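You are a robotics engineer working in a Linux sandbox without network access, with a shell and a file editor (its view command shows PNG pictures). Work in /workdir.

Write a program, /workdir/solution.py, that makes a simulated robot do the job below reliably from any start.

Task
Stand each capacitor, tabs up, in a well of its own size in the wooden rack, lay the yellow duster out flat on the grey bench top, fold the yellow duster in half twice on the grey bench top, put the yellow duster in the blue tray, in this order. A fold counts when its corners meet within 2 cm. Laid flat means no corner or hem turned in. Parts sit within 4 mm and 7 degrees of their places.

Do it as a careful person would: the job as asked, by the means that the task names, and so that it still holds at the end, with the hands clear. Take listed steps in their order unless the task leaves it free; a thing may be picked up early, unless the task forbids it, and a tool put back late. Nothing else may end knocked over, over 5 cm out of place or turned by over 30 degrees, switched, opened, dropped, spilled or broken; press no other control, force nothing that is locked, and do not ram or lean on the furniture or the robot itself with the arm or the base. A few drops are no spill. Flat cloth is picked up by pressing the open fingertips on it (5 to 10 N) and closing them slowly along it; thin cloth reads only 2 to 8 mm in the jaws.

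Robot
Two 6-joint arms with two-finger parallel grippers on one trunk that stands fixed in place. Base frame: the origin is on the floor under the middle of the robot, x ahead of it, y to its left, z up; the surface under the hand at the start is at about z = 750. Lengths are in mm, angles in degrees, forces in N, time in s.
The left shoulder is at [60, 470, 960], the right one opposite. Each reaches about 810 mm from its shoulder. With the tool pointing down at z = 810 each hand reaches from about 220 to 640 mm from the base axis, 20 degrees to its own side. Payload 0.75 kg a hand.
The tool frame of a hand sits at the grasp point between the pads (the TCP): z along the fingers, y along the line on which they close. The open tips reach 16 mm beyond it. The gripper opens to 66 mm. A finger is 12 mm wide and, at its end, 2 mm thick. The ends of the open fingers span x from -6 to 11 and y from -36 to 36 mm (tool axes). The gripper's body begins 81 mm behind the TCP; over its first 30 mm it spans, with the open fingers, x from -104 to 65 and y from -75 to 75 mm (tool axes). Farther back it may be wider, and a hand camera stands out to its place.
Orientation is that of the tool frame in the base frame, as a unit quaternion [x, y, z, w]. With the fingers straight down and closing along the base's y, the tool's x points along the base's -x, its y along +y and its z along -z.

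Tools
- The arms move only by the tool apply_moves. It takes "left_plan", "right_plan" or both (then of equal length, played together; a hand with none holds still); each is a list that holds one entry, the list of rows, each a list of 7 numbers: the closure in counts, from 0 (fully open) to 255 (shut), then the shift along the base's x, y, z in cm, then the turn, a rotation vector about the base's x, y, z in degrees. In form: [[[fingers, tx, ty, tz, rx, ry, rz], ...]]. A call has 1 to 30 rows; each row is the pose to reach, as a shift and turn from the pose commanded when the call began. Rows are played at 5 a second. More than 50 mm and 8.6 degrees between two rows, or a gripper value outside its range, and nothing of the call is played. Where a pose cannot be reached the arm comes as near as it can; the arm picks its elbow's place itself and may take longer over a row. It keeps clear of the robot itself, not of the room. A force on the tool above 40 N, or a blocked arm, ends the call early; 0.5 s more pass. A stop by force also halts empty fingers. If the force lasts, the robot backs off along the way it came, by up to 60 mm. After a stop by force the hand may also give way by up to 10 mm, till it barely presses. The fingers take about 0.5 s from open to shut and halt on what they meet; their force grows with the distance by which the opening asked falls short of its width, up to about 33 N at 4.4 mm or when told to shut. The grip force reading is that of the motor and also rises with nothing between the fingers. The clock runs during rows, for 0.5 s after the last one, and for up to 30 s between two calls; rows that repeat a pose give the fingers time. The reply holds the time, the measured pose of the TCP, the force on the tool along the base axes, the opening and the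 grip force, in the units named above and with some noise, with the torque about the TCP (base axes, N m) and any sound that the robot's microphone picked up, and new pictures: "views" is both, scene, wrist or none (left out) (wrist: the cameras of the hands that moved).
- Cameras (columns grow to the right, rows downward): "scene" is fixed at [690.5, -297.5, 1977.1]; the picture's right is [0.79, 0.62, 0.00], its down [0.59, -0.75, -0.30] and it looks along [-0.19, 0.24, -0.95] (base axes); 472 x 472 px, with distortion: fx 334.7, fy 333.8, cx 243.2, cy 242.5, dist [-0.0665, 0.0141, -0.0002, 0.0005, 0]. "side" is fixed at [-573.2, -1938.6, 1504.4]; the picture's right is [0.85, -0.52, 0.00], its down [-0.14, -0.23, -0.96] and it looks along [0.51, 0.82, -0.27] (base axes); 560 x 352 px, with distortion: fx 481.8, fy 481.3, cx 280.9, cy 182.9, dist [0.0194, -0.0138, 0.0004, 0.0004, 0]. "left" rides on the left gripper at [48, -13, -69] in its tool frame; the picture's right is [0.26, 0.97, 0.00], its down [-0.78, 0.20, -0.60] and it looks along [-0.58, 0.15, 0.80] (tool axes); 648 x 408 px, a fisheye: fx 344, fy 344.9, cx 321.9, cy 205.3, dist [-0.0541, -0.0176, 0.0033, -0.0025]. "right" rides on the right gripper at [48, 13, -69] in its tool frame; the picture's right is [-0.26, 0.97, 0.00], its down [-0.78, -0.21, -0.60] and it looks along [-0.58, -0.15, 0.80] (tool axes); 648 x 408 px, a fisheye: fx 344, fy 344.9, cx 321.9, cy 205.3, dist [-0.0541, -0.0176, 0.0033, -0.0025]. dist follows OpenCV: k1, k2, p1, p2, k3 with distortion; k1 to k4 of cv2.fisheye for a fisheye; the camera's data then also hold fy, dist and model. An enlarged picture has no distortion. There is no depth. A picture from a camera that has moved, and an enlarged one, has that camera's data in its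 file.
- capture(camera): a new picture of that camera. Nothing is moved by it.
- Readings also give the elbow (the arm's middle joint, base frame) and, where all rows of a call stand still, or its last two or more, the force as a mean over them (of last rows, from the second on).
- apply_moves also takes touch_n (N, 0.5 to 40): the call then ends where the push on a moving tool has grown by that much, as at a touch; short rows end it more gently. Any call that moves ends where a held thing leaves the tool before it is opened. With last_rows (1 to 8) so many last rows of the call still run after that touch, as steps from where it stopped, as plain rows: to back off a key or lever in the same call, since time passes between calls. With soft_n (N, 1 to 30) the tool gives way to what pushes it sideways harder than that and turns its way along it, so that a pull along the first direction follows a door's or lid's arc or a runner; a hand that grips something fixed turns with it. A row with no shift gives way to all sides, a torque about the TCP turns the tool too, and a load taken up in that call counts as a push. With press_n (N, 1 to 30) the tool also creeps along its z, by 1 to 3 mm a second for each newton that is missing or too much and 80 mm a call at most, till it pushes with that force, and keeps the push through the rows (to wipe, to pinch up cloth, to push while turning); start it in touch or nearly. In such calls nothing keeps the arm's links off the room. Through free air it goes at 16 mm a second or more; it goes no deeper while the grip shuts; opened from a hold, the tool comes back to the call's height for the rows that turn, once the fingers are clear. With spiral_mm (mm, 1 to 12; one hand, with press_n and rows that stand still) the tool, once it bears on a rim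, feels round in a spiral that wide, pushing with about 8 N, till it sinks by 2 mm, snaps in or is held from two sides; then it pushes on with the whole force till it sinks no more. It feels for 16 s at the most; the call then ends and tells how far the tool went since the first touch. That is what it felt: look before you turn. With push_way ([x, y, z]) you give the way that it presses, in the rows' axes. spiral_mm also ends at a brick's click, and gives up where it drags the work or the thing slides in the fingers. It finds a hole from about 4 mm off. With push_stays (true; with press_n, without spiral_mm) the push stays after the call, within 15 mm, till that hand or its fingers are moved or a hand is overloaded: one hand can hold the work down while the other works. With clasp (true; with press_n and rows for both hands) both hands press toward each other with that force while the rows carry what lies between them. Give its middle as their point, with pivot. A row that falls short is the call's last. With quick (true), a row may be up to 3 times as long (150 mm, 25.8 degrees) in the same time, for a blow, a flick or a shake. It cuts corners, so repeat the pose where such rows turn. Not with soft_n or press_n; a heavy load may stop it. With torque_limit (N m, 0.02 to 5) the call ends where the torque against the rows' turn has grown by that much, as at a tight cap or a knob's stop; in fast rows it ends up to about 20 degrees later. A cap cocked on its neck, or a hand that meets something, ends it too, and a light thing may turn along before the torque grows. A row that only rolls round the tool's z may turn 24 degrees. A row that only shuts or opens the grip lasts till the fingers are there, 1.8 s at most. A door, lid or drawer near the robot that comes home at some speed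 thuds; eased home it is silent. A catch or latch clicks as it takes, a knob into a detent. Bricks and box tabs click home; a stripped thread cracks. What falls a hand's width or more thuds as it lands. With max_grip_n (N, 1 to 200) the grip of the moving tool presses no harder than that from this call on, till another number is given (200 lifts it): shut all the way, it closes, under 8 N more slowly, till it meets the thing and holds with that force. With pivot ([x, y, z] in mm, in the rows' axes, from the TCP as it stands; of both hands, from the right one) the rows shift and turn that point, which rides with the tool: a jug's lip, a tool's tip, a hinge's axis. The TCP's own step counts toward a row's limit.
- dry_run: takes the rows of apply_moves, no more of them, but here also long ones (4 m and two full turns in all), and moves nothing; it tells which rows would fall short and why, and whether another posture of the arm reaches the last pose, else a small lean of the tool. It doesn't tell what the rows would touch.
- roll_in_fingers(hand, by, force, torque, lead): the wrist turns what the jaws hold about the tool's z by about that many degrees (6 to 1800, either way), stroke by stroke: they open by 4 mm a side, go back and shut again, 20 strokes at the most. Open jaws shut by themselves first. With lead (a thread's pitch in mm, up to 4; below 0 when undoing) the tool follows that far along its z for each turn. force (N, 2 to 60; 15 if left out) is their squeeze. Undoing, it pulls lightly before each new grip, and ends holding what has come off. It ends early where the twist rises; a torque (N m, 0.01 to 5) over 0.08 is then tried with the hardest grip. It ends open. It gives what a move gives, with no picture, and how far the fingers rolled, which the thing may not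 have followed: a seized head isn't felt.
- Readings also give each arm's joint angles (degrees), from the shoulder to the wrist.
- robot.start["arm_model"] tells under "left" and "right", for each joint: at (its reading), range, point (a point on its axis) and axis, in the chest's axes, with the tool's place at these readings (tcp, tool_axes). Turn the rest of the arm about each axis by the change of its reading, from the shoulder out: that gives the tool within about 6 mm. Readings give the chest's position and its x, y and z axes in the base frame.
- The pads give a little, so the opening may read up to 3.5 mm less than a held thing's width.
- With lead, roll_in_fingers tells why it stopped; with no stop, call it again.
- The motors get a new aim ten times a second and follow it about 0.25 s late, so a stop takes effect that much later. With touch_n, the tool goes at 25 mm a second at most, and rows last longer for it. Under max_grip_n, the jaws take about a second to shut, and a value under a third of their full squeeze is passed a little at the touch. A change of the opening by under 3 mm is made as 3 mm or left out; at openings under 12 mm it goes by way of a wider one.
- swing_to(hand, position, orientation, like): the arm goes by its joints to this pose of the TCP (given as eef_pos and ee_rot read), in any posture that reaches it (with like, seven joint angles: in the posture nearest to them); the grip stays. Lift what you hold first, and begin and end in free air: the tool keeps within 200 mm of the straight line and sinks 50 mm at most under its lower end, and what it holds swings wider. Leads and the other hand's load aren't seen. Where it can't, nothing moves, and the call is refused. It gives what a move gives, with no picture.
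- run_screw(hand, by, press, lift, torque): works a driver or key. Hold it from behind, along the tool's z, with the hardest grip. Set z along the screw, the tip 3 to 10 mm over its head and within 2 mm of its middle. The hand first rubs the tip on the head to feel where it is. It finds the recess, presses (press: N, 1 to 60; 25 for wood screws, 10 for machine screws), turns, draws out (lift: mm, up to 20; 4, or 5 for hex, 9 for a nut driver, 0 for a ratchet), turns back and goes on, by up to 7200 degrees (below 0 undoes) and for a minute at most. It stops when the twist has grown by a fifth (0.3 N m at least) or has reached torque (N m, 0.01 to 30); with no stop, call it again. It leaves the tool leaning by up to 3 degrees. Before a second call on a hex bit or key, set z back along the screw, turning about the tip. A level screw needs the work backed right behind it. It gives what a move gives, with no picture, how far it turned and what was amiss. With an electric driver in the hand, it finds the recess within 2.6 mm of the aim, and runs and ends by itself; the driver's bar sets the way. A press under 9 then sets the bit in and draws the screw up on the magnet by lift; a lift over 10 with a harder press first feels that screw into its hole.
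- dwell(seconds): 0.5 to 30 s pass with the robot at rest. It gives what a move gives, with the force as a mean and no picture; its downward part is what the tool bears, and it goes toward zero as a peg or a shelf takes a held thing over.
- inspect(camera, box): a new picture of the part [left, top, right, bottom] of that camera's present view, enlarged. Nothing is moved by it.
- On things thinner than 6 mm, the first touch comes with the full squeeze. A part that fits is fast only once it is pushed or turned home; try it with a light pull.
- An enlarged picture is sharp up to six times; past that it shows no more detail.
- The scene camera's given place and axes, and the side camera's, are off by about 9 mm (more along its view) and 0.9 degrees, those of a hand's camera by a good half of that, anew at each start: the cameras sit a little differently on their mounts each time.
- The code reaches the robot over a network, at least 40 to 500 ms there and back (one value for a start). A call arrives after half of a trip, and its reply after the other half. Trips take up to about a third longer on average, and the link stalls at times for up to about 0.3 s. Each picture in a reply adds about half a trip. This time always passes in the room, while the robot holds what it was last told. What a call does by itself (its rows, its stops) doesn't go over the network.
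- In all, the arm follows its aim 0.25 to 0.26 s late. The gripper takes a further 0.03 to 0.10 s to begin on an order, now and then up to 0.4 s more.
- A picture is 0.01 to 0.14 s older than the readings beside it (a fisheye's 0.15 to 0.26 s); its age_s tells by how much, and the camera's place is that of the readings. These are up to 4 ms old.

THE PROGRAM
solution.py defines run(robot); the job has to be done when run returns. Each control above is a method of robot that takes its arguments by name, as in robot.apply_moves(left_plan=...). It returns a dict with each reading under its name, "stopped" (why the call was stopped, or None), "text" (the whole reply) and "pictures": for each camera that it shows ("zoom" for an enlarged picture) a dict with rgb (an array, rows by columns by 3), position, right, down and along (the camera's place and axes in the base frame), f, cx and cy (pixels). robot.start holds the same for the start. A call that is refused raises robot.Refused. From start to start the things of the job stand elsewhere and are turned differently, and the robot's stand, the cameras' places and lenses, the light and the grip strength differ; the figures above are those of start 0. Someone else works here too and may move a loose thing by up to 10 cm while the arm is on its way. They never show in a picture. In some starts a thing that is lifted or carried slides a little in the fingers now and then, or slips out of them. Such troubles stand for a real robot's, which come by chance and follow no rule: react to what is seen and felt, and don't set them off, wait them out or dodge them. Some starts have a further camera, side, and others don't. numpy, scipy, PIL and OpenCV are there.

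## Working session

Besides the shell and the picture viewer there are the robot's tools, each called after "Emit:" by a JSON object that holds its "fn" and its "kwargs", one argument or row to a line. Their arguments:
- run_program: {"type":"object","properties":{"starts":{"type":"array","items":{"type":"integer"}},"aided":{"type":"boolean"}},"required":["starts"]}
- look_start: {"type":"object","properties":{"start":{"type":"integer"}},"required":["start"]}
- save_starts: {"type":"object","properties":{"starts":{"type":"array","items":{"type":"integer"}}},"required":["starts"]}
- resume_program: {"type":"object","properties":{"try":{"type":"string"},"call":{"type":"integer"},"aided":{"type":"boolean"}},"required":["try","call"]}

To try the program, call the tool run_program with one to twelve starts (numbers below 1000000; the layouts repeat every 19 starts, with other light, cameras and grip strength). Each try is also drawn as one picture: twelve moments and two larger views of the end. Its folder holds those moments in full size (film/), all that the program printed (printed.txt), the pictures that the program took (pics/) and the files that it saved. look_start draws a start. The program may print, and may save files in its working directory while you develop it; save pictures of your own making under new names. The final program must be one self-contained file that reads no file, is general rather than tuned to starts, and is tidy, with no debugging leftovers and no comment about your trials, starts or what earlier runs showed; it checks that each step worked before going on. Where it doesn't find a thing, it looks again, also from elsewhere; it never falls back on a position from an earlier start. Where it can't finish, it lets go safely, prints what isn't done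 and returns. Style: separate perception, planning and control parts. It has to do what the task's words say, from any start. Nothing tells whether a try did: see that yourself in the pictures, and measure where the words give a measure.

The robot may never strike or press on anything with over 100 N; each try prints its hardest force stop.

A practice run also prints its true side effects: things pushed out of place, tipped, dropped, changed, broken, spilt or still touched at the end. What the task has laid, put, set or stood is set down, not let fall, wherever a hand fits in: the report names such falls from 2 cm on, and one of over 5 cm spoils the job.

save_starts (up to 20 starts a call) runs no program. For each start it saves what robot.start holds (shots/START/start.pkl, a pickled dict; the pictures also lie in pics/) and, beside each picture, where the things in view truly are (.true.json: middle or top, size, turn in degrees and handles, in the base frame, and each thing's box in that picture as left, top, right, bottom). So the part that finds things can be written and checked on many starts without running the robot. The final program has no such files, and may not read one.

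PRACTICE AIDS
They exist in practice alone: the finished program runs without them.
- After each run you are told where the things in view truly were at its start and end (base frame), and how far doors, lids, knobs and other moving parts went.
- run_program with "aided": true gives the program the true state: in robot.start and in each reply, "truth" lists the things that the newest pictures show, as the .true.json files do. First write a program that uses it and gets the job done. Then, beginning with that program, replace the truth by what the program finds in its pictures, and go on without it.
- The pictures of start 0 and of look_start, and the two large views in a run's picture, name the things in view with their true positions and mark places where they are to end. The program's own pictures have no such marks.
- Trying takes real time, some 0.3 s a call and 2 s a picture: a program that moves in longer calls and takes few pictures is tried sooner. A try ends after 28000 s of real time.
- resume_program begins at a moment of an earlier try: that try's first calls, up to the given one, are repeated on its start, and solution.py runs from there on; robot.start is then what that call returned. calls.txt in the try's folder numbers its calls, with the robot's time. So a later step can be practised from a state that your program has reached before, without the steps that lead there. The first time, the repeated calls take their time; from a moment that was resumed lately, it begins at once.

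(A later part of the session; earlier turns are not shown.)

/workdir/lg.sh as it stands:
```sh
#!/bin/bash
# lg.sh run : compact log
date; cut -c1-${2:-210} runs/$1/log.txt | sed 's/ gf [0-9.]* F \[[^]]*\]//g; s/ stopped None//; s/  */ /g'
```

```bash
cd /workdir; ./lg.sh 121_start34 190 | grep -vE "carry_capacitor|sight_standing|next_transfer|stand_in_well|drift|lowest_|^ aim| release" | tail -120
```

```text
 next_shift call 122 t 177.9 None
 next_shift call 137 t 201.4 None
 next_shift call 151 t 228.0 None
 next_shift call 166 t 252.1 None
 follow_furniture call 203 t 306.2 ([453, -248], [535, 407])
 list_capacitors call 207 t 306.2 [('white', 514, 442, 3), ('black', 509, 322, 7), ('white', 572, 439, 2), ('black', 567, 319, 6), ('blue', 575, 493, 0), ('blue', 517, 496, 1), ('silver', 5
 scout call 207 t 306.2 
STATE racked call 207 t 306.2 real 411
 put_down call 207 t 306.2 L[257, 500, 1025] 65.9 R[278, -440, 1004] 65.9
 follow_furniture call 209 t 313.5 ([453, -248], [535, 407])
 look_at_duster call 210 t 313.5 area 29.3 frame [270, 173] [403, 163]/0.35/0 truth [[522, 89, 751], [573, 36, 763], [303, 76, 752], [404, 164, 751]] spread 274
 lies_flat call 210 t 313.5 False
 far_corner_touches call 210 t 313.5 None
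 first_touch call 210 t 313.5 left [393, 126] yaw 10 lean 5
 pinch_up call 217 t 332.4 L[396, 125, 763] 2.2 R[279, -441, 1002] 65.9
 hang_up call 220 t 345.5 L[394, 42, 1379] 1.9 R[329, -105, 952] 65.9
 hold_level call 230 t 361.8 L[398, 222, 1098] 1.9 R[396, -115, 1099] 1.9
 hang_up call 234 t 373.0 L[331, 142, 949] 65.6 R[396, -4, 1375] 1.9
 hold_level call 255 t 407.0 L[397, 229, 1099] 1.9 R[396, -125, 1095] 1.9
 hang_up call 259 t 419.7 L[397, 40, 1376] 1.6 R[333, -105, 948] 65.6
 hold_level call 269 t 435.3 L[476, 248, 1058] 1.6 R[477, -143, 1059] 1.9
 look_at_duster call 274 t 440.6 area 43.1 frame [214, 316] [510, -55]/0.94/1 [473, 128]/0.47/0 truth [[511, -55, 755], [285, -173, 841], [474, 129, 759], [275, 240, 787]] spread 417
 apex_touch call 274 t 440.6 left [476, -61] yaw -57 lean 32
 pinch_up call 285 t 461.0 L[484, -71, 768] 2.6 R[288, -168, 825] 1.6
 pinch_apex call 285 t 461.0 ('left', 'keeper', None)
 hang_up call 291 t 479.4 L[397, 45, 1381] 2.6 R[333, -99, 955] 65.6
 hold_level call 301 t 497.5 L[477, 255, 1061] 2.6 R[478, -152, 1061] 1.3
 look_at_duster call 306 t 502.9 area 38.7 frame [195, 308] [446, -58]/0.94/2 [266, -144]/0.09/2 truth [[297, 208, 767], [305, -28, 806], [282, -212, 850], [446, -57, 757]] spread 428
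 apex_touch call 306 t 502.9 right [416, -40] yaw 37 lean 20
 pinch_up call 316 t 519.3 L[290, 205, 776] 2.6 R[422, -30, 767] 2.2
 pinch_apex call 316 t 519.3 ('right', 'keeper', 'left')
STATE 01_take_by_short_edge call 316 t 519.3 real 1169
 raise_edge call 317 t 524.3 L[270, 127, 1152] 2.6 R[269, -65, 1153] 1.9
 * raise_edge call 318 [[282, 127, 1153], [255, 70, 905], [230, -106, 882], [288, -69, 1145]] L[270, 127, 1152] 2.6 R[269, -65, 1153] 1.9
 # hang x [216, 179, 159, 221] y [128, 77, -111, -68] z [1151, 903, 882, 1142] spread 364 2.6 1.9 top 
 end ['left [623, 125] yaw -12 lean 36', 'right [623, -61] yaw 4 lean 42']
 open_pleats call 326 t 544.8 L[621, 150, 801] 43.8 R[610, -83, 798] 43.8
 # laid x [647, 386, 357, 628] y [166, 99, -75, -118] z [751, 765, 755, 751] spread 377 43.8 43.8 top 
 follow_furniture call 329 t 549.2 ([453, -248], [535, 407])
 look_at_duster call 330 t 549.2 area 70.6 frame [290, 305] [357, -107]/0.61/1 [649, 168]/0.47/3 [587, 191]/0.36/3 [628, -119]/0.30/2 [382, 161]/0.08/3 truth [[647, 166, 751], [386, 99, 765
 overhang call 330 t 549.2 -101
 drag call 335 t 560.7 L[603, 155, 799] 39.7 R[606, -95, 799] 40.0
 follow_furniture call 337 t 564.9 ([453, -248], [535, 407])
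 look_at_duster call 338 t 564.9 area 71.5 frame [289, 312] [364, -104]/0.52/1 [636, -114]/0.45/2 [659, 182]/0.36/6 [594, 202]/0.34/2 [387, 163]/0.09/3 truth [[655, 179, 751], [394, 100, 76
 overhang call 338 t 564.9 -110
 lay_away call 338 t 564.9 L[260, 500, 1024] 39.7 R[280, -439, 1007] 40.0
 lies_flat call 338 t 564.9 False
 far_corner_touches call 338 t 564.9 None
 first_touch call 338 t 564.9 right [380, -69] yaw 0 lean 5
 pinch_up call 345 t 584.3 L[260, 500, 1025] 39.7 R[385, -67, 768] 2.2
 hang_up call 348 t 596.7 L[328, 137, 958] 65.9 R[394, -8, 1384] 2.2
 hold_level call 365 t 621.8 L[477, 230, 1061] 1.6 R[477, -129, 1058] 1.9
 look_at_duster call 370 t 627.2 area 26.3 frame [170, 230] [453, 42]/0.85/1 truth [[279, 203, 802], [454, 43, 758], [297, -196, 783], [285, 85, 791]] spread 400
 apex_touch call 370 t 627.2 right [420, 53] yaw 50 lean 20
 look_at_duster call 380 t 641.7 area 35.6 frame [171, 338] [450, 50]/0.75/1 [319, -184]/0.46/1 [258, -189]/0.25/1 truth [[272, 187, 802], [452, 51, 758], [323, -177, 782], [284, 93, 786]] 
 apex_touch call 380 t 641.7 right [417, 59] yaw 53 lean 20
 pinch_apex call 383 t 651.2 (None, 'keeper', None)
 hang_up call 389 t 669.3 L[393, 42, 1382] 1.6 R[330, -103, 954] 65.9
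 hold_level call 399 t 684.8 L[395, 220, 1099] 1.6 R[395, -116, 1101] 1.9
 hang_up call 403 t 696.2 L[329, 139, 953] 65.9 R[393, -7, 1381] 1.9
 hold_level call 420 t 720.0 L[395, 219, 1100] 1.9 R[396, -114, 1102] 1.9
 hang_up call 424 t 731.6 L[397, 42, 1380] 1.9 R[334, -103, 957] 65.9
 hold_level call 434 t 747.1 L[395, 227, 1099] 1.9 R[396, -123, 1099] 1.9
 hang_up call 438 t 758.3 L[331, 139, 953] 65.9 R[395, -7, 1380] 1.9
 hold_level call 455 t 782.6 L[477, 238, 1058] 1.3 R[476, -134, 1058] 1.6
 look_at_duster call 460 t 787.8 area 40.4 frame [218, 345] [515, 91]/0.90/1 [461, -85]/0.86/1 truth [[276, 216, 798], [513, 90, 788], [275, -189, 836], [463, -83, 755]] spread 407
 apex_touch call 460 t 787.8 right [482, 101] yaw 49 lean 38
 look_at_duster call 470 t 802.1 area 52.0 frame [207, 390] [512, 96]/0.90/2 [461, -78]/0.88/1 [267, -202]/-0.16/3 truth [[269, 200, 800], [510, 95, 789], [312, -196, 752], [463, -77, 755]]
 apex_touch call 470 t 802.1 right [479, 106] yaw 50 lean 38
 pinch_apex call 473 t 812.2 (None, 'keeper', None)
 hang_up call 479 t 829.4 L[397, 40, 1378] 1.3 R[332, -106, 951] 65.6
 hold_level call 489 t 845.0 L[476, 244, 1057] 1.3 R[475, -138, 1059] 1.6
 look_at_duster call 494 t 850.2 area 47.7 frame [230, 355] [517, 102]/0.90/1 [481, -67]/0.71/1 truth [[278, 226, 798], [515, 101, 782], [280, -180, 847], [482, -66, 755]] spread 409
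 apex_touch call 494 t 850.2 right [482, 107] yaw 59 lean 41
 look_at_duster call 504 t 865.2 area 56.1 frame [225, 401] [514, 103]/0.93/1 [481, -65]/0.62/2 [300, -221]/0.37/6 truth [[271, 211, 799], [512, 102, 783], [303, -205, 800], [482, -63, 755]
 apex_touch call 504 t 865.2 right [480, 108] yaw 59 lean 41
 pinch_apex call 507 t 875.0 (None, 'keeper', None)
 hang_up call 513 t 892.2 L[395, 42, 1380] 1.3 R[331, -104, 951] 65.6
 hold_level call 523 t 907.9 L[476, 242, 1057] 1.3 R[477, -137, 1059] 1.9
 look_at_duster call 528 t 913.2 area 47.9 frame [230, 353] [515, 92]/0.89/2 [472, -83]/0.71/1 [364, 168]/0.51/0 [279, -100]/0.14/0 truth [[279, 219, 799], [513, 91, 787], [279, -183, 854],
 apex_touch call 528 t 913.2 right [481, 98] yaw 58 lean 44
 look_at_duster call 538 t 927.8 area 56.3 frame [224, 384] [511, 94]/0.89/2 [472, -78]/0.66/1 [266, -201]/-0.07/5 truth [[272, 207, 801], [508, 94, 791], [295, -202, 752], [473, -76, 755]]
 apex_touch call 538 t 927.8 right [477, 101] yaw 56 lean 44
 pinch_apex call 541 t 937.6 (None, 'keeper', None)
 hang_up call 547 t 955.0 L[396, 41, 1378] 1.3 R[331, -105, 949] 65.9
 hold_level call 557 t 971.3 L[474, 244, 1054] 1.3 R[475, -140, 1060] 1.6
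 look_at_duster call 562 t 976.5 area 49.0 frame [231, 351] [516, 100]/0.87/2 [472, -78]/0.68/1 truth [[280, 224, 799], [514, 99, 785], [277, -184, 840], [473, -76, 760]] spread 410
 apex_touch call 562 t 976.5 right [481, 106] yaw 59 lean 38
 look_at_duster call 572 t 991.5 area 56.7 frame [225, 388] [512, 103]/0.93/2 [472, -72]/0.68/1 [276, -202]/0.03/3 truth [[275, 212, 800], [510, 103, 784], [310, -200, 751], [473, -70, 760]
 apex_touch call 572 t 991.5 right [477, 108] yaw 59 lean 38
 pinch_apex call 575 t 1001.3 (None, 'keeper', None)
Taking the duster up anew: the duster does not open out.
 put_down call 584 t 1019.8 L[299, 136, 818] 30.4 R[279, -440, 1005] 65.9
 follow_furniture call 586 t 1023.3 ([453, -248], [535, 407])
 look_at_duster call 587 t 1023.3 area 29.0 frame [172, 285] [478, -93]/0.50/2 [457, -114]/0.16/2 truth [[283, 137, 751], [413, 65, 755], [478, -91, 756], [456, 38, 755]] spread 300
 lies_flat call 587 t 1023.3 False
 far_corner_touches call 587 t 1023.3 None
 first_touch call 587 t 1023.3 right [449, -69] yaw 25 lean 5
 pinch_up call 594 t 1037.3 L[257, 499, 1023] 30.4 R[451, -67, 764] 2.6
 hang_up call 597 t 1049.8 L[331, 138, 954] 65.9 R[395, -9, 1381] 2.6
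 hold_level call 607 t 1066.3 L[477, 247, 1060] 1.6 R[474, -140, 1060] 2.6
 look_at_duster call 612 t 1071.5 area 42.3 frame [211, 295] [477, 37]/0.93/1 [460, -77]/0.87/2 truth [[279, 229, 793], [478, 38, 757], [302, -171, 793], [460, -75, 755]] spread 401
 apex_touch call 612 t 1071.5 right [445, 50] yaw 45 lean 23
 look_at_duster call 622 t 1085.5 area 56.8 frame [224, 396] [459, -62]/0.87/2 [483, 58]/0.80/1 [254, -203]/0.55/1 truth [[272, 211, 793], [485, 59, 757], [290, -191, 778], [460, -60, 755]]
 apex_touch call 622 t 1085.5 right [451, 71] yaw 47 lean 29
 pinch_apex call 625 t 1095.3 (None, 'keeper', None)
 hang_up call 631 t 1112.5 L[396, 43, 1378] 1.3 R[328, -105, 947] 65.9
 hold_level call 641 t 1128.1 L[477, 238, 1058] 1.3 R[476, -132, 1061] 1.3
 look_at_duster call 646 t 1133.5 area 42.4 frame [226, 350] [524, 82]/0.91/1 [476, -93]/0.63/2 truth [[278, 211, 792], [523, 82, 778], [274, -189, 840], [476, -91, 755]] spread 403
 apex_touch call 646 t 1133.5 right [490, 89] yaw 56 lean 44
 look_at_duster call 656 t 1148.7 area 55.6 frame [226, 384] [521, 82]/0.91/2 [475, -87]/0.65/1 [270, -206]/0.16/2 truth [[271, 196, 792], [519, 82, 782], [300, -206, 751], [476, -85, 755]]
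 apex_touch call 656 t 1148.7 right [487, 91] yaw 54 lean 44
 pinch_apex call 659 t 1158.6 (None, 'keeper', None)
 hang_up call 665 t 1176.1 L[394, 42, 1379] 1.3 R[329, -104, 952] 65.9
 hold_level call 675 t 1192.6 L[475, 244, 1059] 1.3 R[476, -140, 1061] 1.3
 look_at_duster call 680 t 1197.8 area 49.0 frame [232, 350] [518, 88]/0.88/1 [478, -71]/0.65/2 [279, -103]/0.05/0 truth [[280, 225, 791], [516, 87, 784], [279, -183, 849], [478, -69, 755]]
 apex_touch call 680 t 1197.8 right [484, 96] yaw 54 lean 44
GAVE UP time
 # END x [280, 516, 285, 478] y [225, 87, -206, -68] z [791, 785, 768, 755] spread 432 1.3 30.4 top 
STATE end call 683 t 1201.3 real 2783
```

View /workdir/runs/121_start34/film.png

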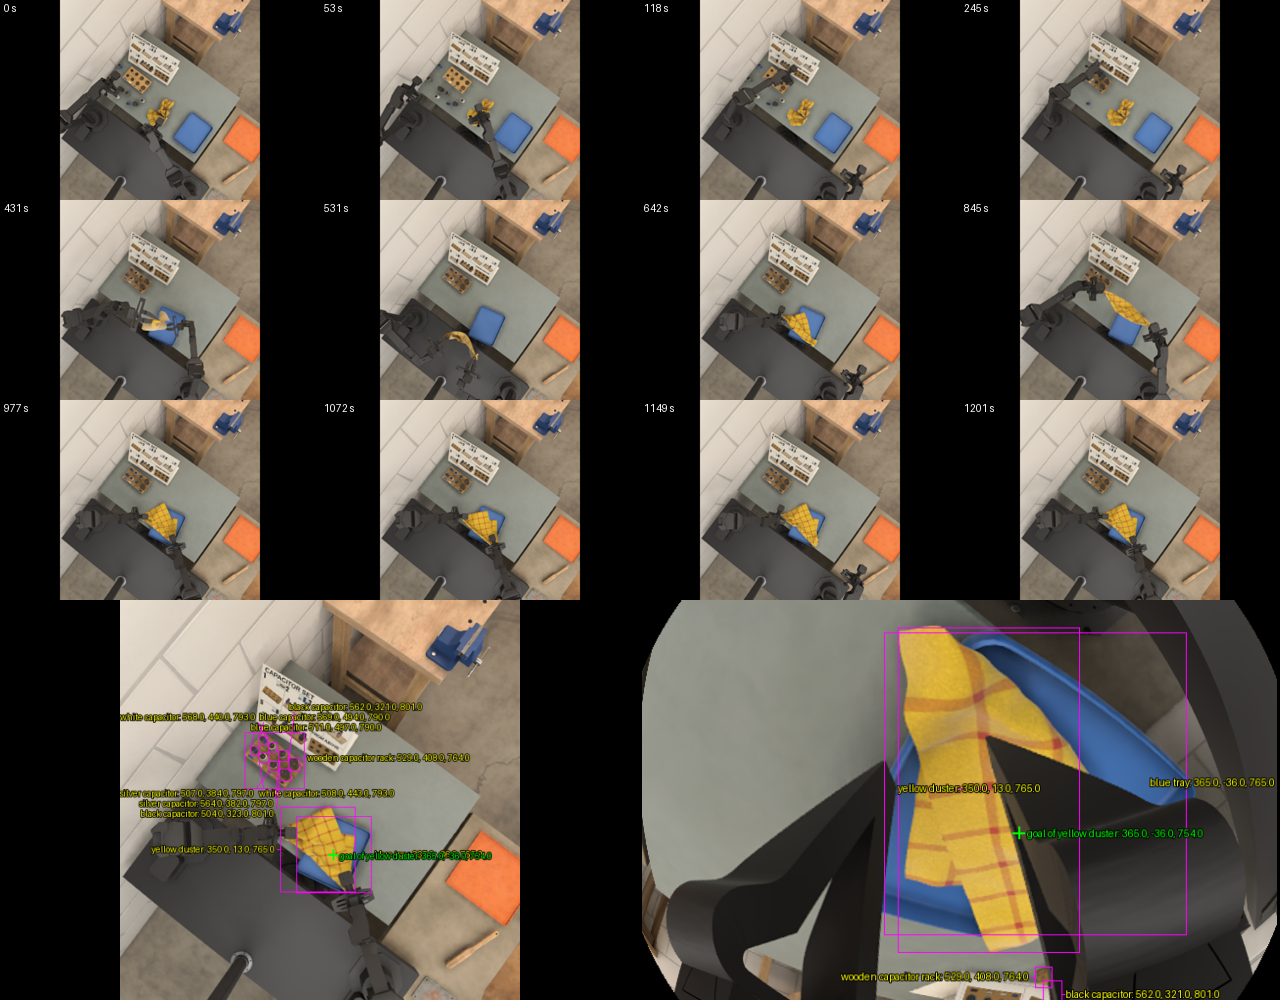

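View /workdir/runs/121_start21/pics/007_zoom.png

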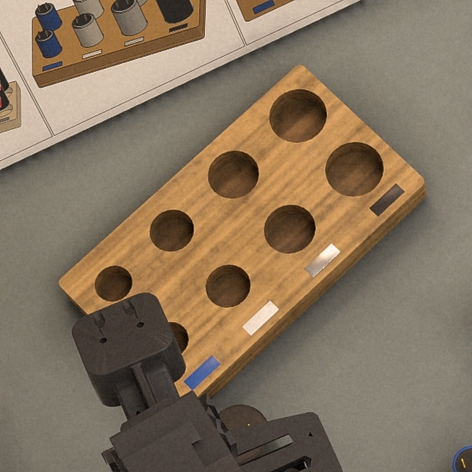

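```bash
cd /workdir; sed -n 205,275p runs/121_start34/calls.txt | cut -c1-200; ls runs/121_start34/pics | grep png | awk -F_ '$1>=205 && $1<=280' | tr '\n' ' '; cat mont.py
```

```text
205 306.6 s inspect
206 306.7 s inspect
207 306.8 s inspect
208 313.5 s apply_moves
209 313.6 s capture
210 313.8 s inspect
211 317.7 s apply_moves
212 319.7 s apply_moves
213 320.9 s apply_moves
214 328.5 s apply_moves
215 329.6 s apply_moves
216 330.8 s apply_moves
217 332.4 s apply_moves
218 337.4 s apply_moves
219 341.5 s apply_moves
220 345.5 s apply_moves
221 346.6 s apply_moves
222 346.8 s capture
223 348.9 s apply_moves
224 348.9 s capture
225 351.2 s apply_moves
226 351.3 s capture
227 353.1 s apply_moves
228 355.5 s apply_moves
229 357.5 s apply_moves
230 361.8 s apply_moves
231 363.0 s apply_moves
232 364.9 s apply_moves
233 368.0 s apply_moves
234 373.0 s apply_moves
235 374.2 s apply_moves
236 374.2 s capture
237 376.3 s apply_moves
238 376.4 s capture
239 378.7 s apply_moves
240 378.7 s capture
241 382.7 s apply_moves
242 385.1 s apply_moves
243 386.2 s apply_moves
244 388.4 s apply_moves
245 390.8 s apply_moves
246 392.4 s apply_moves
247 392.5 s capture
248 394.6 s apply_moves
249 394.6 s capture
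250 396.9 s apply_moves
251 397.0 s capture
252 399.3 s apply_moves
253 401.7 s apply_moves
254 402.9 s apply_moves
255 407.0 s apply_moves
256 409.0 s apply_moves
257 411.0 s apply_moves
258 414.2 s apply_moves
259 419.7 s apply_moves
260 420.9 s apply_moves
261 420.9 s capture
262 423.0 s apply_moves
263 423.1 s capture
264 425.4 s apply_moves
265 425.4 s capture
266 427.1 s apply_moves
267 429.5 s apply_moves
268 430.9 s apply_moves
269 435.3 s apply_moves
270 440.6 s apply_moves
271 440.7 s capture
272 440.8 s inspect
273 441.0 s capture
274 441.1 s capture
275 442.2 s apply_moves
206_left.png 208_left.png 209_scene.png 210_zoom.png 212_left.png 223_left.png 225_left.png 227_left.png 229_left.png 231_left.png 234_left.png 236_scene.png 237_zoom.png 238_zoom.png 239_zoom.png 240_zoom.png 242_scene.png 243_zoom.png 256_right.png 259_right.png 261_right.png 272_left.png 274_left.png 276_left.png import sys,cv2,numpy as np,os
def mont(files,out,cols=3,h=480,labels=True):
    ims=[]
    for f in files:
        im=cv2.imread(f) if isinstance(f,str) else f
        s=h/im.shape[0]
        im=cv2.resize(im,None,fx=s,fy=s,interpolation=cv2.INTER_AREA if s<1 else cv2.INTER_CUBIC)
        if labels and isinstance(f,str): cv2.putText(im,os.path.basename(f)[:-4],(3,14),0,0.5,(0,0,255),1)
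        ims.append(im)
    rows=[np.hstack(ims[i:i+cols]) for i in range(0,len(ims),cols)]
    W=max(r.shape[1] for r in rows)
    cv2.imwrite(out,np.vstack([np.pad(r,((0,0),(0,W-r.shape[1]),(0,0))) for r in rows]))
if __name__=='__main__':
    mont(sys.argv[4:],sys.argv[1],int(sys.argv[2]),int(sys.argv[3]))
```

```bash
cd /workdir; cat src/l_spreading.py
```

```text
# ======================================================================================================
# The job: looking at the duster, and what the fingers do on it
# ======================================================================================================

def look_at_duster(rig, room, level=CLOTH_Z, view=None):
    """The duster's footprint from the scene camera; the hands' cameras fill in what their arms hide."""
    def masked(view, hidden):
        return view, hidden | view.covered_by(np.vstack([rack_points(room.rack, 2), at_height(rack_points(room.rack, 2), BENCH_Z)]))

    view = view or rig.overview()
    whole = Footprint([masked(view, hidden_by_arms(rig, view))], Grid(at_level(room.bench, level), BENCH_SIZE + (60, 0), 3.0))
    if not whole.cloth.any():
        raise Trouble('the duster is not in sight')
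    low, high = whole.points.min(0) - 45, whole.points.max(0) + 45
    grid = Grid(make_pose((low + high) / 2), high - low, 1.0)
    view = rig.overview(np.vstack(whole.outlines)[:, None] + circle(25, 8)[0])
    pictures = [masked(view, hidden_by_arms(rig, view))]
    footprint = Footprint(pictures, grid)
    if len(footprint.unseen_border()) > 20:
        footprint = Footprint(pictures + [masked(*hand_view(rig, arm)) for arm in rig.arms], grid)
    return footprint


def holds_cloth(arm):
    return arm.closure == closure_for(0) and arm.opening > 0.9


def check_holds(*arms):
    if not all(holds_cloth(arm) for arm in arms):
        raise Trouble('the duster is not in the fingers')


def carry_duster(rig, routes, speed=150.0):
    rig.move(routes, speed=speed, spin=40.0, free=False)
    check_holds(*routes)


def high_pose(arm, pose, height=TRAVEL_Z):
    """The pose above this one from which an empty hand passes over everything."""
    tip = carry(pose, TIP)
    high = within_reach(arm.model, at_height(tip, max(height, tip[2])), pose[:3, :3])
    return pose if high is None else high


def go_empty(rig, goals):
    """Takes empty hands to these poses, over the things on the bench."""
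    rig.move({arm: [high_pose(arm, arm.pose), *joint_route(arm, high_pose(arm, arm.pose), high_pose(arm, pose)), pose]
              for arm, pose in goals.items()}, speed=220.0, spin=55.0)


def stand_back(rig, *arms):
    for arm in arms or rig.arms:
        arm.closure = min(arm.closure, closure_for(30))
    go_empty(rig, {arm: resting_pose(arm.side) for arm in arms or rig.arms})


def look_afresh(rig, room, level=CLOTH_Z):
    """Takes the hands out of the way, follows the tray and the rack if these have been moved, and finds the duster."""
    stand_back(rig)
    view = rig.overview()
    follow_furniture(rig, room, view)
    return look_at_duster(rig, room, level, view)


def hover(rig, touches):
    for touch in touches:
        touch.arm.closure = closure_for(touch.opening)
    go_empty(rig, {touch.arm: touch.hover() for touch in touches})


def aim(rig, touches, footprint, window=80):
    """Takes the hands over their places, and corrects these by their own cameras; tells if the duster is still there."""
    hover(rig, touches)
    drifts = [footprint.drift(*hand_view(rig, touch.arm), touch.point, window) for touch in touches]
    seen = [drift for drift in drifts if drift is not None]
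    for touch, drift in zip(touches, drifts if seen else ()):
        touch.point = touch.point + (seen[0] if drift is None else drift)
    return bool(seen)


def press_on(rig, touches, force):
    rig.move({touch.arm: [touch.pose(15), touch.pose(4)] for touch in touches}, speed=80, free=False)
    rig.press({touch.arm: [touch.pose()] * 3 for touch in touches}, force)


def slide_along(rig, touches, shares, force, openings=None):
    return rig.press({touch.arm: [touch.pose(0, share) for share in shares] for touch in touches}, force, openings)


def gather(rig, touches, force):
    """Closes the pressed fingertips slowly along the duster, and eases the push so that they shut on the pleats."""
    rows = np.outer(np.linspace(1, 0, 9)[1:], [touch.opening for touch in touches])
    for _ in range(4):                       # a call ends early when the cloth gives way between the fingers
        rows = rows[min(len(rows) - 1, np.sum(rows.max(1) > max(touch.arm.opening for touch in touches) - 2)):]
        if not slide_along(rig, touches, ramp(-rows[:, 0], -touches[0].opening, -18), force, rows)['stopped']:
            break
    for lighter in (2, -1):
        slide_along(rig, touches, [1] * 3, lighter)


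def pinch_up(rig, touches, force):
    """Gathers a pleat in each hand, and lifts the pleats a little."""
    press_on(rig, touches, force)
    gather(rig, touches, force)
    carry_duster(rig, {touch.arm: [touch.pose(12, 1)] for touch in touches}, speed=30)


def lift_off(rig, *arms):
    routes = {arm: [high_pose(arm, shifted(arm.pose, 22 * (UP - arm.pose[:3, 2])), 0.0)] for arm in arms}
    for _ in range(3):
        with suppress(Slip):                 # the cloth is meant to stay behind
            return rig.move(routes, speed=100, free=False)


def open_pleats(rig, touches):
    """Sets the pleats down, and opens the pressed fingers to draw them flat."""
    press_on(rig, touches, 4)
    opening = touches[0].opening
    slide_along(rig, touches, np.r_[np.linspace(0, 1, 7)[1:], 1, 1], 4, np.r_[np.linspace(8, opening, 6)[1:], [opening] * 3])
    rig.press({touch.arm: [touch.arm.pose] * 2 for touch in touches}, 0)
    lift_off(rig, *(touch.arm for touch in touches))


def drag(rig, touches):
    """Slides the duster along under the pressed fingertips."""
    hover(rig, touches)
    press_on(rig, touches, 2)
    rows = int(max(np.linalg.norm(touch.slide) for touch in touches) / 9) + 2
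    slide_along(rig, touches, np.r_[np.linspace(0, 1, rows)[1:], 1, 1], 2)
    lift_off(rig, *(touch.arm for touch in touches))


def release(rig, *arms):
    rig.grip({arm: 30.0 for arm in arms})
    lift_off(rig, *arms)


# ======================================================================================================
# The job: laying the duster out flat
# ======================================================================================================

def hang_up(rig, room, arm, yaw):
    """Lifts the duster by one hand till it hangs free, while the other one makes ready below."""
    other, pose = rig.other(arm), hanging_pose(room, arm, yaw)
    other.closure = 0.0
    start = high_pose(arm, arm.pose, 900.0)
    carry_duster(rig, {arm: [start, *joint_route(arm, start, pose)]}, speed=180)
    go_empty(rig, {other: side_views(room, other, arm.tip - 430 * UP)[0]})


def look_at_hang(rig, room, holder):
    """The free hand looks at the hanging duster from several sides; gives its silhouettes and its lowest tip."""
    arm, tip = rig.other(holder), holder.tip - 430 * UP
    for _ in range(2):
        silhouettes, poses = [], side_views(room, arm, tip)
        for pose in min((poses, poses[::-1]), key=lambda order: separation(order[0], arm.pose)[1]):
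            rig.go(arm, pose, speed=200, spin=45)
            silhouettes.append(Silhouette(*hand_view(rig, arm), holder.tip))
        tip, former = lowest_tip(silhouettes, holder.tip), tip
        if tip[2] < former[2] + 60:
            break
    return silhouettes, tip


def take_lowest_corner(rig, room, holder, hanging_yaws):
    """The free hand grips the corner that hangs lowest; if that hangs broadside on, or is missed, the duster is turned."""
    arm = rig.other(holder)
    for turns, hanging_yaw in enumerate(hanging_yaws):
        if turns:
            carry_duster(rig, {holder: joint_route(holder, holder.pose, hanging_pose(room, holder, hanging_yaw))})
        grip = lowest_grip(room, arm, *look_at_hang(rig, room, holder))
        if grip is None:
            continue
        width, point, yaw = grip
        if turns == 0 and width > 28 and yaw < 75:
            continue
        rig.go(arm, level_hand(arm, point, 100, yaw), speed=200, spin=45)
        rig.go(arm, level_hand(arm, point, -5, yaw), speed=90)
        rig.grip({arm: 0.0})
        if holds_cloth(arm):
            return
        arm.closure = 0.0
        rig.go(arm, level_hand(arm, point, 130, yaw))
    raise Trouble('the fingers miss the lowest corner')


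def hold_level(rig, room, holder, x, z, yaws):
    """Brings the two hands, one above the other, to the same height, with the duster just slack between them."""
    arms, middle = rig.arms, lane(room)[1] + 20
    span = 0.93 * np.linalg.norm(holder.tip - rig.other(holder).tip)
    half_way = {arm: np.r_[x - 40, middle + arm.sign * 0.35 * span, z + 70 + (0.33 if arm is holder else -0.33) * span,
                           -75 * arm.sign, 65] for arm in arms}
    stops = [[np.r_[arm.tip, degrees_of(arm.pose[:3, 2]), 85] for arm in arms], [half_way[arm] for arm in arms],
             [np.r_[x, middle + arm.sign * span / 2, z, yaw, 35] for arm, yaw in zip(arms, yaws)]]
    carry_duster(rig, pair_routes(room, arms, stops))
    return span


def hold_by_diagonal(rig, room, holder, hanging_yaws):
    """Passes the duster from hand to hand till they hold opposite corners; gives the upper hand, and how often it was passed."""
    for passes in range(5):
        hang_up(rig, room, holder, hanging_yaws[0])
        take_lowest_corner(rig, room, holder, hanging_yaws)
        if np.linalg.norm(rig.left.tip - rig.right.tip) > 0.78 * np.hypot(*DUSTER_SIZE):
            return holder, passes
        hold_level(rig, room, holder, lane(room)[0] + 140, 1100.0, (-55, 55))
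        rig.grip({holder: FULL_OPENING})
        rig.go(holder, shifted(holder.pose, (0, 120 * holder.sign, 30)))
        holder = rig.other(holder)
    raise Trouble('the duster does not hang out')


def lay_from_diagonal(rig, room, holder, keeper):
    """Lays the duster down as two triangles whose tips trail."""
    near, middle = lane(room)
    yaws = [(ANCHOR_YAW if arm is keeper else -55) * arm.sign for arm in rig.arms]
    span = hold_level(rig, room, holder, near + 220, 1060.0, yaws)
    right = middle - (235 if keeper is rig.left else 205)
    path = ((220, 1060, 35), (345, 1015, 40), (320, 955, 32), (200, 880, 20), (100, 815, 10), (30, 775, 5))
    carry_duster(rig, pair_routes(room, rig.arms, [
        [(near + x, right + span, z, yaws[0], lean), (near + x, right, max(z, OVER_TRAY_Z), yaws[1], lean)] for x, z, lean in path]))


def pinch_apex(rig, room, keeper):
    """One hand goes over to a triangle's tip while the other one keeps the duster from sliding off the bench; gives the first, or None."""
    for _ in range(2):
        footprint = look_at_duster(rig, room)
        touch = apex_touch(room, rig.arms, footprint, filter(holds_cloth, rig.arms), keeper)
        if touch is None:
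            break
        anchor = rig.other(touch.arm)
        if holds_cloth(touch.arm):
            release(rig, touch.arm)
            if anchor is not keeper:
                carry_duster(rig, {anchor: single_route(room, anchor, [np.r_[anchor.tip, ANCHOR_YAW * anchor.sign, 5]])})
        if aim(rig, [touch], footprint):
            with suppress(Trouble):
                pinch_up(rig, [touch], 7)
                return touch.arm
            release(rig, touch.arm)
        stand_back(rig, touch.arm)
    return None


def raise_edge(rig, room):
    """Lifts the duster by the short edge between the hands till it hangs free."""
    (near, middle), (left, right) = lane(room), rig.arms
    centre, yaw = (left.tip + right.tip) / 2, degrees_of(left.tip - right.tip) - 90
    start = [np.r_[arm.tip + 30 * UP, degrees_of(arm.pose[:3, 1]) - 90, 25] for arm in rig.arms]
    stops = [start, abreast(*centre[:2], 880, 35, 0.7 * yaw), abreast(near + 140, middle, 1060, 55, 0.1 * yaw),
             abreast(near + 12, middle, 1150, 70)]
    carry_duster(rig, pair_routes(room, rig.arms, stops))


def lay_away(rig, room):
    """Lays the hanging duster out away from the robot, after a stroke over the bench that unrolls its free corners.

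    The hem comes down as near to the robot as can be, if possible before the bench, so that it is dragged to its place.
    """
    near, middle = lane(room)

    def along(*path):
        return pair_routes(room, rig.arms, [abreast(x, middle, z, lean) for x, z, lean in path])

    start = STAND_FRONT + 26
    hang, dip = (start, 1150, 68), np.clip(room.front - start, 0, 35)
    carry_duster(rig, along((near + 12, 1150, 70), (near + 30, 1110, 70), (near + 110, 1050, 70), (near + 330, 1030, 70),
                            (near + 300, 1100, 72), (near + 240, 1150, 72), hang), 200)
    touches = far_edge_touches(room, rig.arms)
    end = touches[0].point[0]
    carry_duster(rig, along(hang, (start, 1149 - dip, 68), (start + 10, 1118 - dip, 68), (start + 40, 1080 - dip, 68),
                            (end - 170, 945, 60), (end - 45, 810, 42), (end - 10, 775, 38)), 130)
    open_pleats(rig, touches)
    footprint = look_afresh(rig, room)
    for _ in range(3):
        drag(rig, smoothing_touches(room, rig.arms, footprint))
        footprint = look_afresh(rig, room)
        if overhang(room, footprint) < 2:
            break
    return footprint


def take_by_short_edge(rig, room, footprint):
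    """Gets from any heap to a pleat in each hand, at the two ends of a short edge.

    Only a pleat that was pinched on a flat corner lets that corner lie flat again, so it takes two such;
    the hand that has the first one is the keeper.
    """
    touch = first_touch(room, rig.arms, footprint)
    hover(rig, [touch])
    pinch_up(rig, [touch], 10)
    holder, neat = touch.arm, False
    for lays in range(5):
        holder, passes = hold_by_diagonal(rig, room, holder, np.roll(HANGING_YAWS, min(0, 1 - lays)))
        keeper = holder if neat and passes == 0 else None
        lay_from_diagonal(rig, room, holder, keeper)
        pincher = pinch_apex(rig, room, keeper)
        if pincher is not None and rig.other(pincher) is keeper:
            return
        holder = pincher or max(rig.arms, key=lambda arm: (holds_cloth(arm), arm is keeper))
        neat = holder in (pincher, keeper)
        release(rig, rig.other(holder))
        stand_back(rig, rig.other(holder))
    raise Trouble('the duster does not open out')


def put_down(rig, room):
    """Lets the duster down on the bench anyhow, if a hand holds it."""
    holder = max(filter(holds_cloth, rig.arms), key=lambda arm: arm.tip[2], default=None)
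    if holder is not None:
        other, (near, middle), sign = rig.other(holder), lane(room), holder.sign
        rig.grip({other: FULL_OPENING})
        stand_back(rig, other)
        route = single_route(room, holder, [(near + 240, middle - 70 * sign, 1220, -50 * sign, 60),
                                            (near + 45, middle + 100 * sign, 775, -50 * sign, 10)])
        start = high_pose(holder, holder.pose, 900.0)
        rig.move({holder: [start, *joint_route(holder, start, route[0]), *route]}, free=False)
        release(rig, holder)


def lay_out_flat(rig, room):
    """Lays the duster out till it lies flat; if only its near end is amiss, it is taken up again by its far corners."""
    footprint, relays = None, 0
    for _ in range(14):
        try:
            if footprint is None:
                put_down(rig, room)
                footprint = look_afresh(rig, room)
            if lies_flat(footprint):
                return
            touches = far_corner_touches(room, rig.arms, footprint) if relays < 2 else None
            relays = 0 if touches is None else relays + 1
            if touches is None:
                take_by_short_edge(rig, room, footprint)
            elif aim(rig, touches, footprint):
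                pinch_up(rig, touches, 7)
            else:
                raise Trouble('it is not where it was')
            raise_edge(rig, room)
            footprint = lay_away(rig, room)
        except Trouble as trouble:
            print(f'Taking the duster up anew: {trouble}.')
            footprint = None
    raise Trouble('the duster does not lie flat')
```

```bash
cd /workdir; P=runs/121_start34/pics; ls $P | grep png | awk -F_ '$1>=276 && $1<=420' | tr '\n' ' '; ls runs/121_start34/film; cat runs/121_start34/calls.txt | head -5; grep -c . runs/121_start34/calls.txt
```

```text
276_left.png 284_left.png 286_left.png 288_left.png 299_right.png 301_right.png 303_right.png 310_scene.png 311_zoom.png 312_left.png 313_right.png 318_left.png 333_right.png 335_right.png 337_right.png 344_scene.png 345_zoom.png 346_left.png 347_right.png 351_right.png 359_zoom.png 362_scene.png 369_scene.png 371_scene.png 372_zoom.png 379_scene.png 380_zoom.png 393_left.png 395_left.png 397_left.png 400_left.png 402_left.png 404_left.png 410_scene.png 411_zoom.png 412_left.png 413_right.png 418_right.png 420_scene.png 00_0s.png
01_53s.png
02_118s.png
03_245s.png
04_431s.png
05_531s.png
06_642s.png
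07_845s.png
08_977s.png
09_1072s.png
10_1149s.png
11_1201s.png
1 0.8 s swing_to
2 1.6 s swing_to
3 5.8 s apply_moves
4 5.9 s capture
5 8.8 s capture
683
```

```bash
cd /workdir; P=runs/121_start34/pics; python3 mont.py v/a.png 4 330 $P/242_scene.png $P/243_zoom.png $P/256_right.png $P/259_right.png $P/261_right.png $P/272_left.png $P/274_left.png $P/276_left.png $P/284_left.png $P/288_left.png $P/299_right.png $P/310_scene.png
```

```text
(no output)
```

View /workdir/v/a.png

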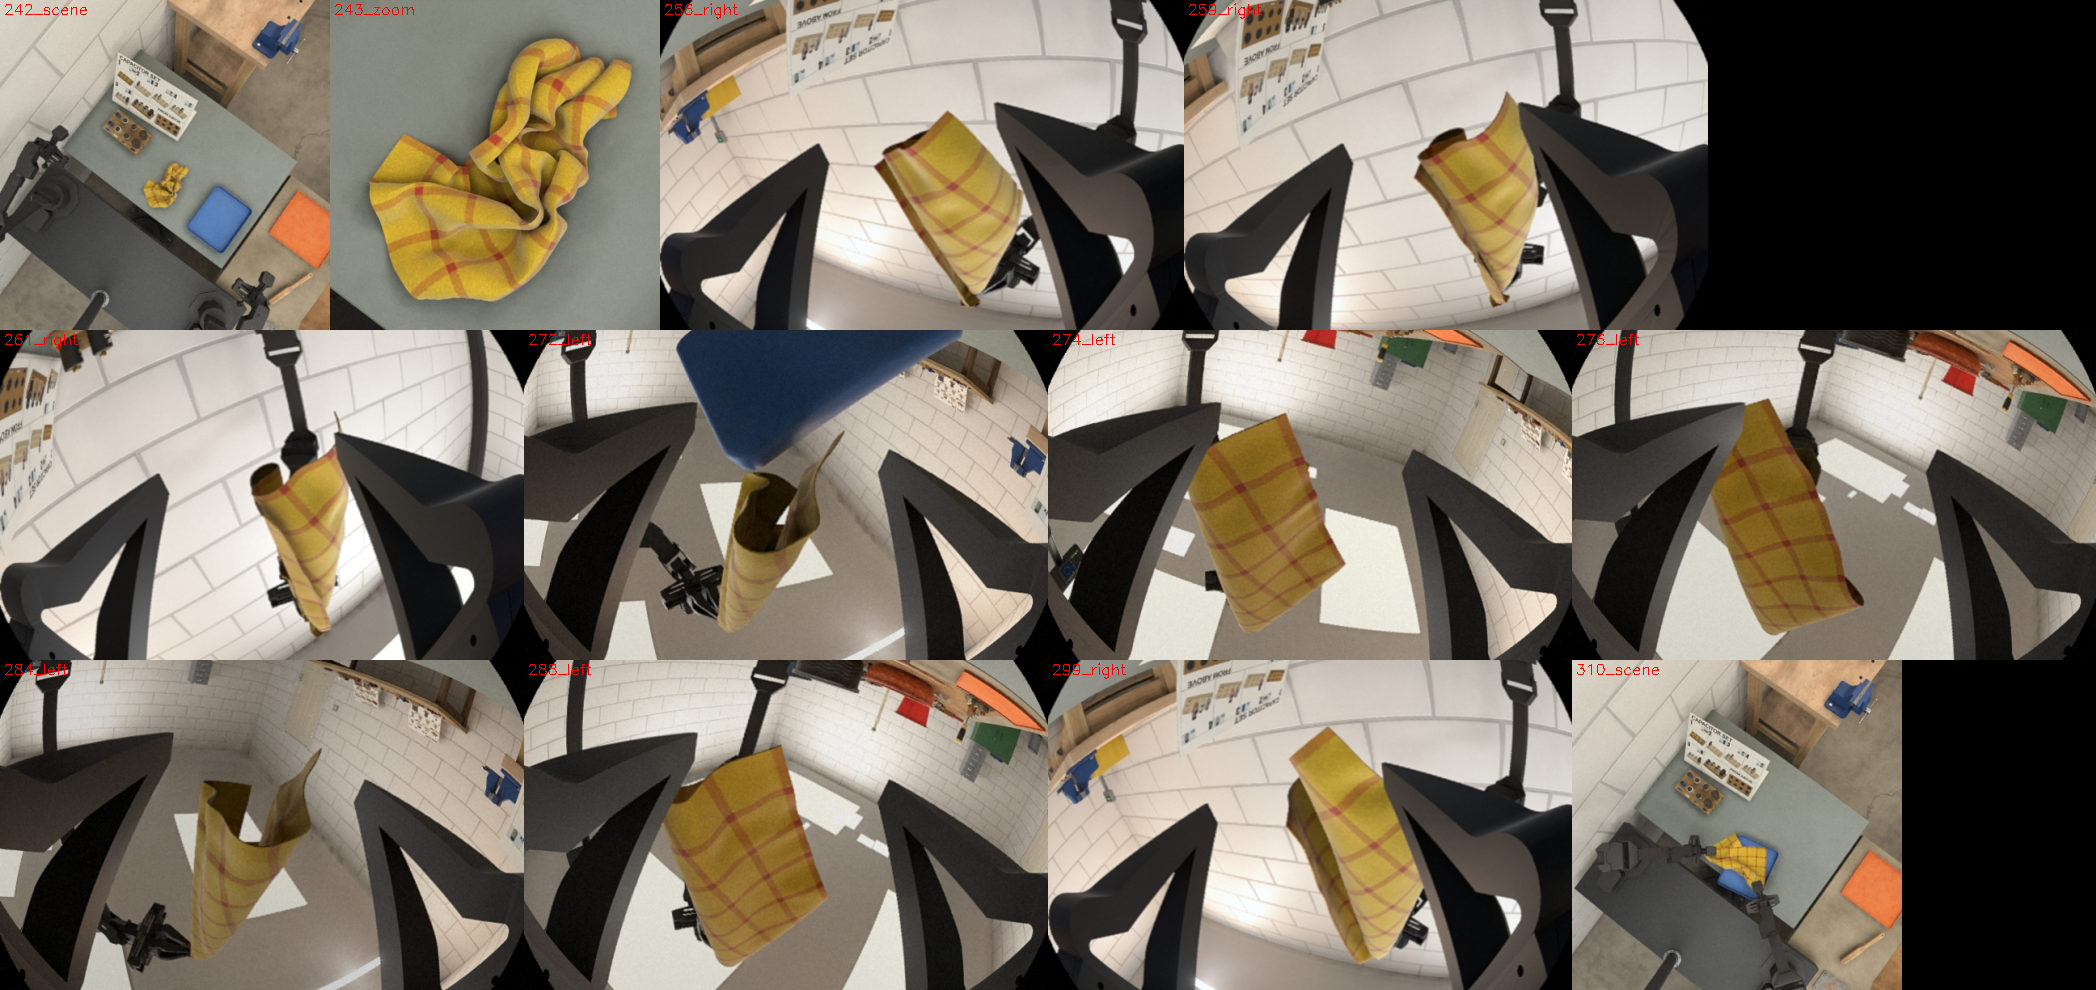

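```bash
cd /workdir; ls -la runs/121_start34/ | head -30; cat dev_common.py; cat runs/121_start34/pics/272_left.json | head -50; tail -5 runs/121_start34/printed.txt
```

```text
total 67580
drwxr-xr-x   4 agent agent     4096 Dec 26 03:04 .
drwxr-xr-x 162 agent agent     4096 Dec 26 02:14 ..
-rw-r--r--   1 agent agent  9028960 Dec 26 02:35 01_take_by_short_edge.pkl
-rw-r--r--   1 agent agent    15380 Jan  1  1970 calls.txt
-rw-r--r--   1 agent agent  9028991 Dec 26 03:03 end.pkl
drwxr-xr-x   2 agent agent     4096 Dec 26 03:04 film
-rw-r--r--   1 agent agent  1105456 Jan  1  1970 film.png
-rw-r--r--   1 agent agent    19768 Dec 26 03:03 log.txt
drwxr-xr-x   2 agent agent    20480 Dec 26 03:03 pics
-rw-r--r--   1 agent agent        0 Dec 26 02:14 printed.txt
-rw-r--r--   1 agent agent  9028959 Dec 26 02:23 racked.pkl
-rw-r--r--   1 agent agent   165490 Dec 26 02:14 solution.py
-rw-r--r--   1 agent agent 40757521 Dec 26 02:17 surveyed.pkl
import pickle, time, os
np.set_printoptions(precision=2,suppress=True,linewidth=200,sign=' ')
class Spy:
    """Wraps the robot: keeps the newest truth and a log of calls."""
    def __init__(s,robot): s.r=robot; s.start=robot.start; s.Refused=robot.Refused; s.truth={}; s.before=0; s.log=[]; s.last=robot.start; s.t=0; s.note(robot.start)
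    def note(s,r):
        for t in r.get('truth') or []:
            if 'capacitor' in t['name'] and 'rack' not in t['name']: continue
            s.truth[t['name']]=t
        if r.get('truth'): s.all=r['truth']
        s.t=r.get('t',s.t)
    def __getattr__(s,name):
        f=getattr(s.r,name)
        def g(**kw):
            t=time.time(); r=f(**kw); s.note(r); s.last=r
            s.log.append((name,{k:v for k,v in kw.items()},{k:v for k,v in r.items() if k not in('pictures',)},time.time()-t))
            return r
        return g
def save_state(rig,name,**extra):
    r=rig.robot; rig.robot=None
    pickle.dump((rig.__dict__,extra),open(name,'wb')) ; rig.robot=r
def P(p,yaw=0,lean=0,roll=0): return make_pose(p,tool_axes(yaw,lean,roll))
def save_view(v,name): cv2.imwrite(name,np.clip(v.rgb,0,255).astype(np.uint8)[...,::-1])
class _U(pickle.Unpickler):
    def find_class(s,m,n): return globals()[n] if n in globals() and not m.startswith(('numpy','builtins','copyreg','scipy')) else super().find_class(m,n)
class _P(pickle.Pickler):
    def reducer_override(s,o):
        if isinstance(o,type) and globals().get(o.__name__) is o and o.__module__==__name__: return (eval,('__import__("builtins").KLASS["%s"]'%o.__name__,))
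        return NotImplemented
import builtins; builtins.KLASS=globals()
def dump(o,name): _P(open(name,'wb')).dump(o)
def load(name): return pickle.load(open(name,'rb'))
def save_state(rig,name,**extra):
    spy=rig.robot; d=dict(rig.__dict__); d.pop('robot')
    n=getattr(spy,'before',0)+len(spy.log); dump((d,extra,n),name+'.pkl'); print('STATE',name,'call',n,'t',spy.t,'real',round(sum(l[3] for l in spy.log)))
def load_state(robot,name):
    d,extra,n=load(name); rig=Rig.__new__(Rig); rig.__dict__.update(d)
    if robot is not None: rig.robot=Spy(robot); rig.robot.before=n
    return rig,extra
_LOG=[None]
def print(*a,**k):
    if __name__ in('__main__','off') and not os.path.exists('solution.py') or os.getcwd()=='/workdir': return builtins.print(*a,**k)
    if _LOG[0] is None: _LOG[0]=open('log.txt','w')
    builtins.print(*a,**k,file=_LOG[0],flush=True)
FMT={}
def trace(*names):
    for n in names:
        def mk(f,n):
            def g(*a,**k):
                try: r=f(*a,**k)
                except Trouble as e:
                    print(' ',n,'TROUBLE',e,'call',SPY.before+len(SPY.log),'t',SPY.t); raise
                print(' ',n,'call',SPY.before+len(SPY.log),'t',SPY.t,FMT.get(n,lambda r,a:'')(r,a)); return r
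            return g
        globals()[n]=mk(globals()[n],n)
{"position": [286.2, 215.5, 911.2], "right": [0.8735, 0.4015, -0.2756], "down": [-0.0475, 0.6335, 0.7723], "along": [0.4847, -0.6615, 0.5723], "f": 344.0, "cx": 321.9, "cy": 205.3, "fy": 344.9, "dist": [-0.0541, -0.0176, 0.0033, -0.0025], "model": "fisheye", "age_s": 0.195}
```

```bash
cd /workdir; P=runs/121_start37/pics; ls $P | grep png | awk -F_ '$1>=560' | tr '\n' ' '; python3 mont.py v/a.png 4 400 $(ls $P/*scene.png | tail -8)
```

```text
560_zoom.png 572_right.png 574_right.png 576_right.png 587_left.png 589_left.png 591_left.png 597_scene.png 598_zoom.png 599_left.png 600_right.png 605_left.png 607_scene.png 608_zoom.png 609_left.png 610_right.png 612_left.png 626_right.png 628_right.png 630_right.png 637_scene.png 638_zoom.png 639_left.png 640_right.png 648_right.png 650_right.png 652_right.png 658_scene.png 659_zoom.png 660_left.png 661_right.png 665_right.png 673_zoom.png 675_scene.png 681_scene.png 
```

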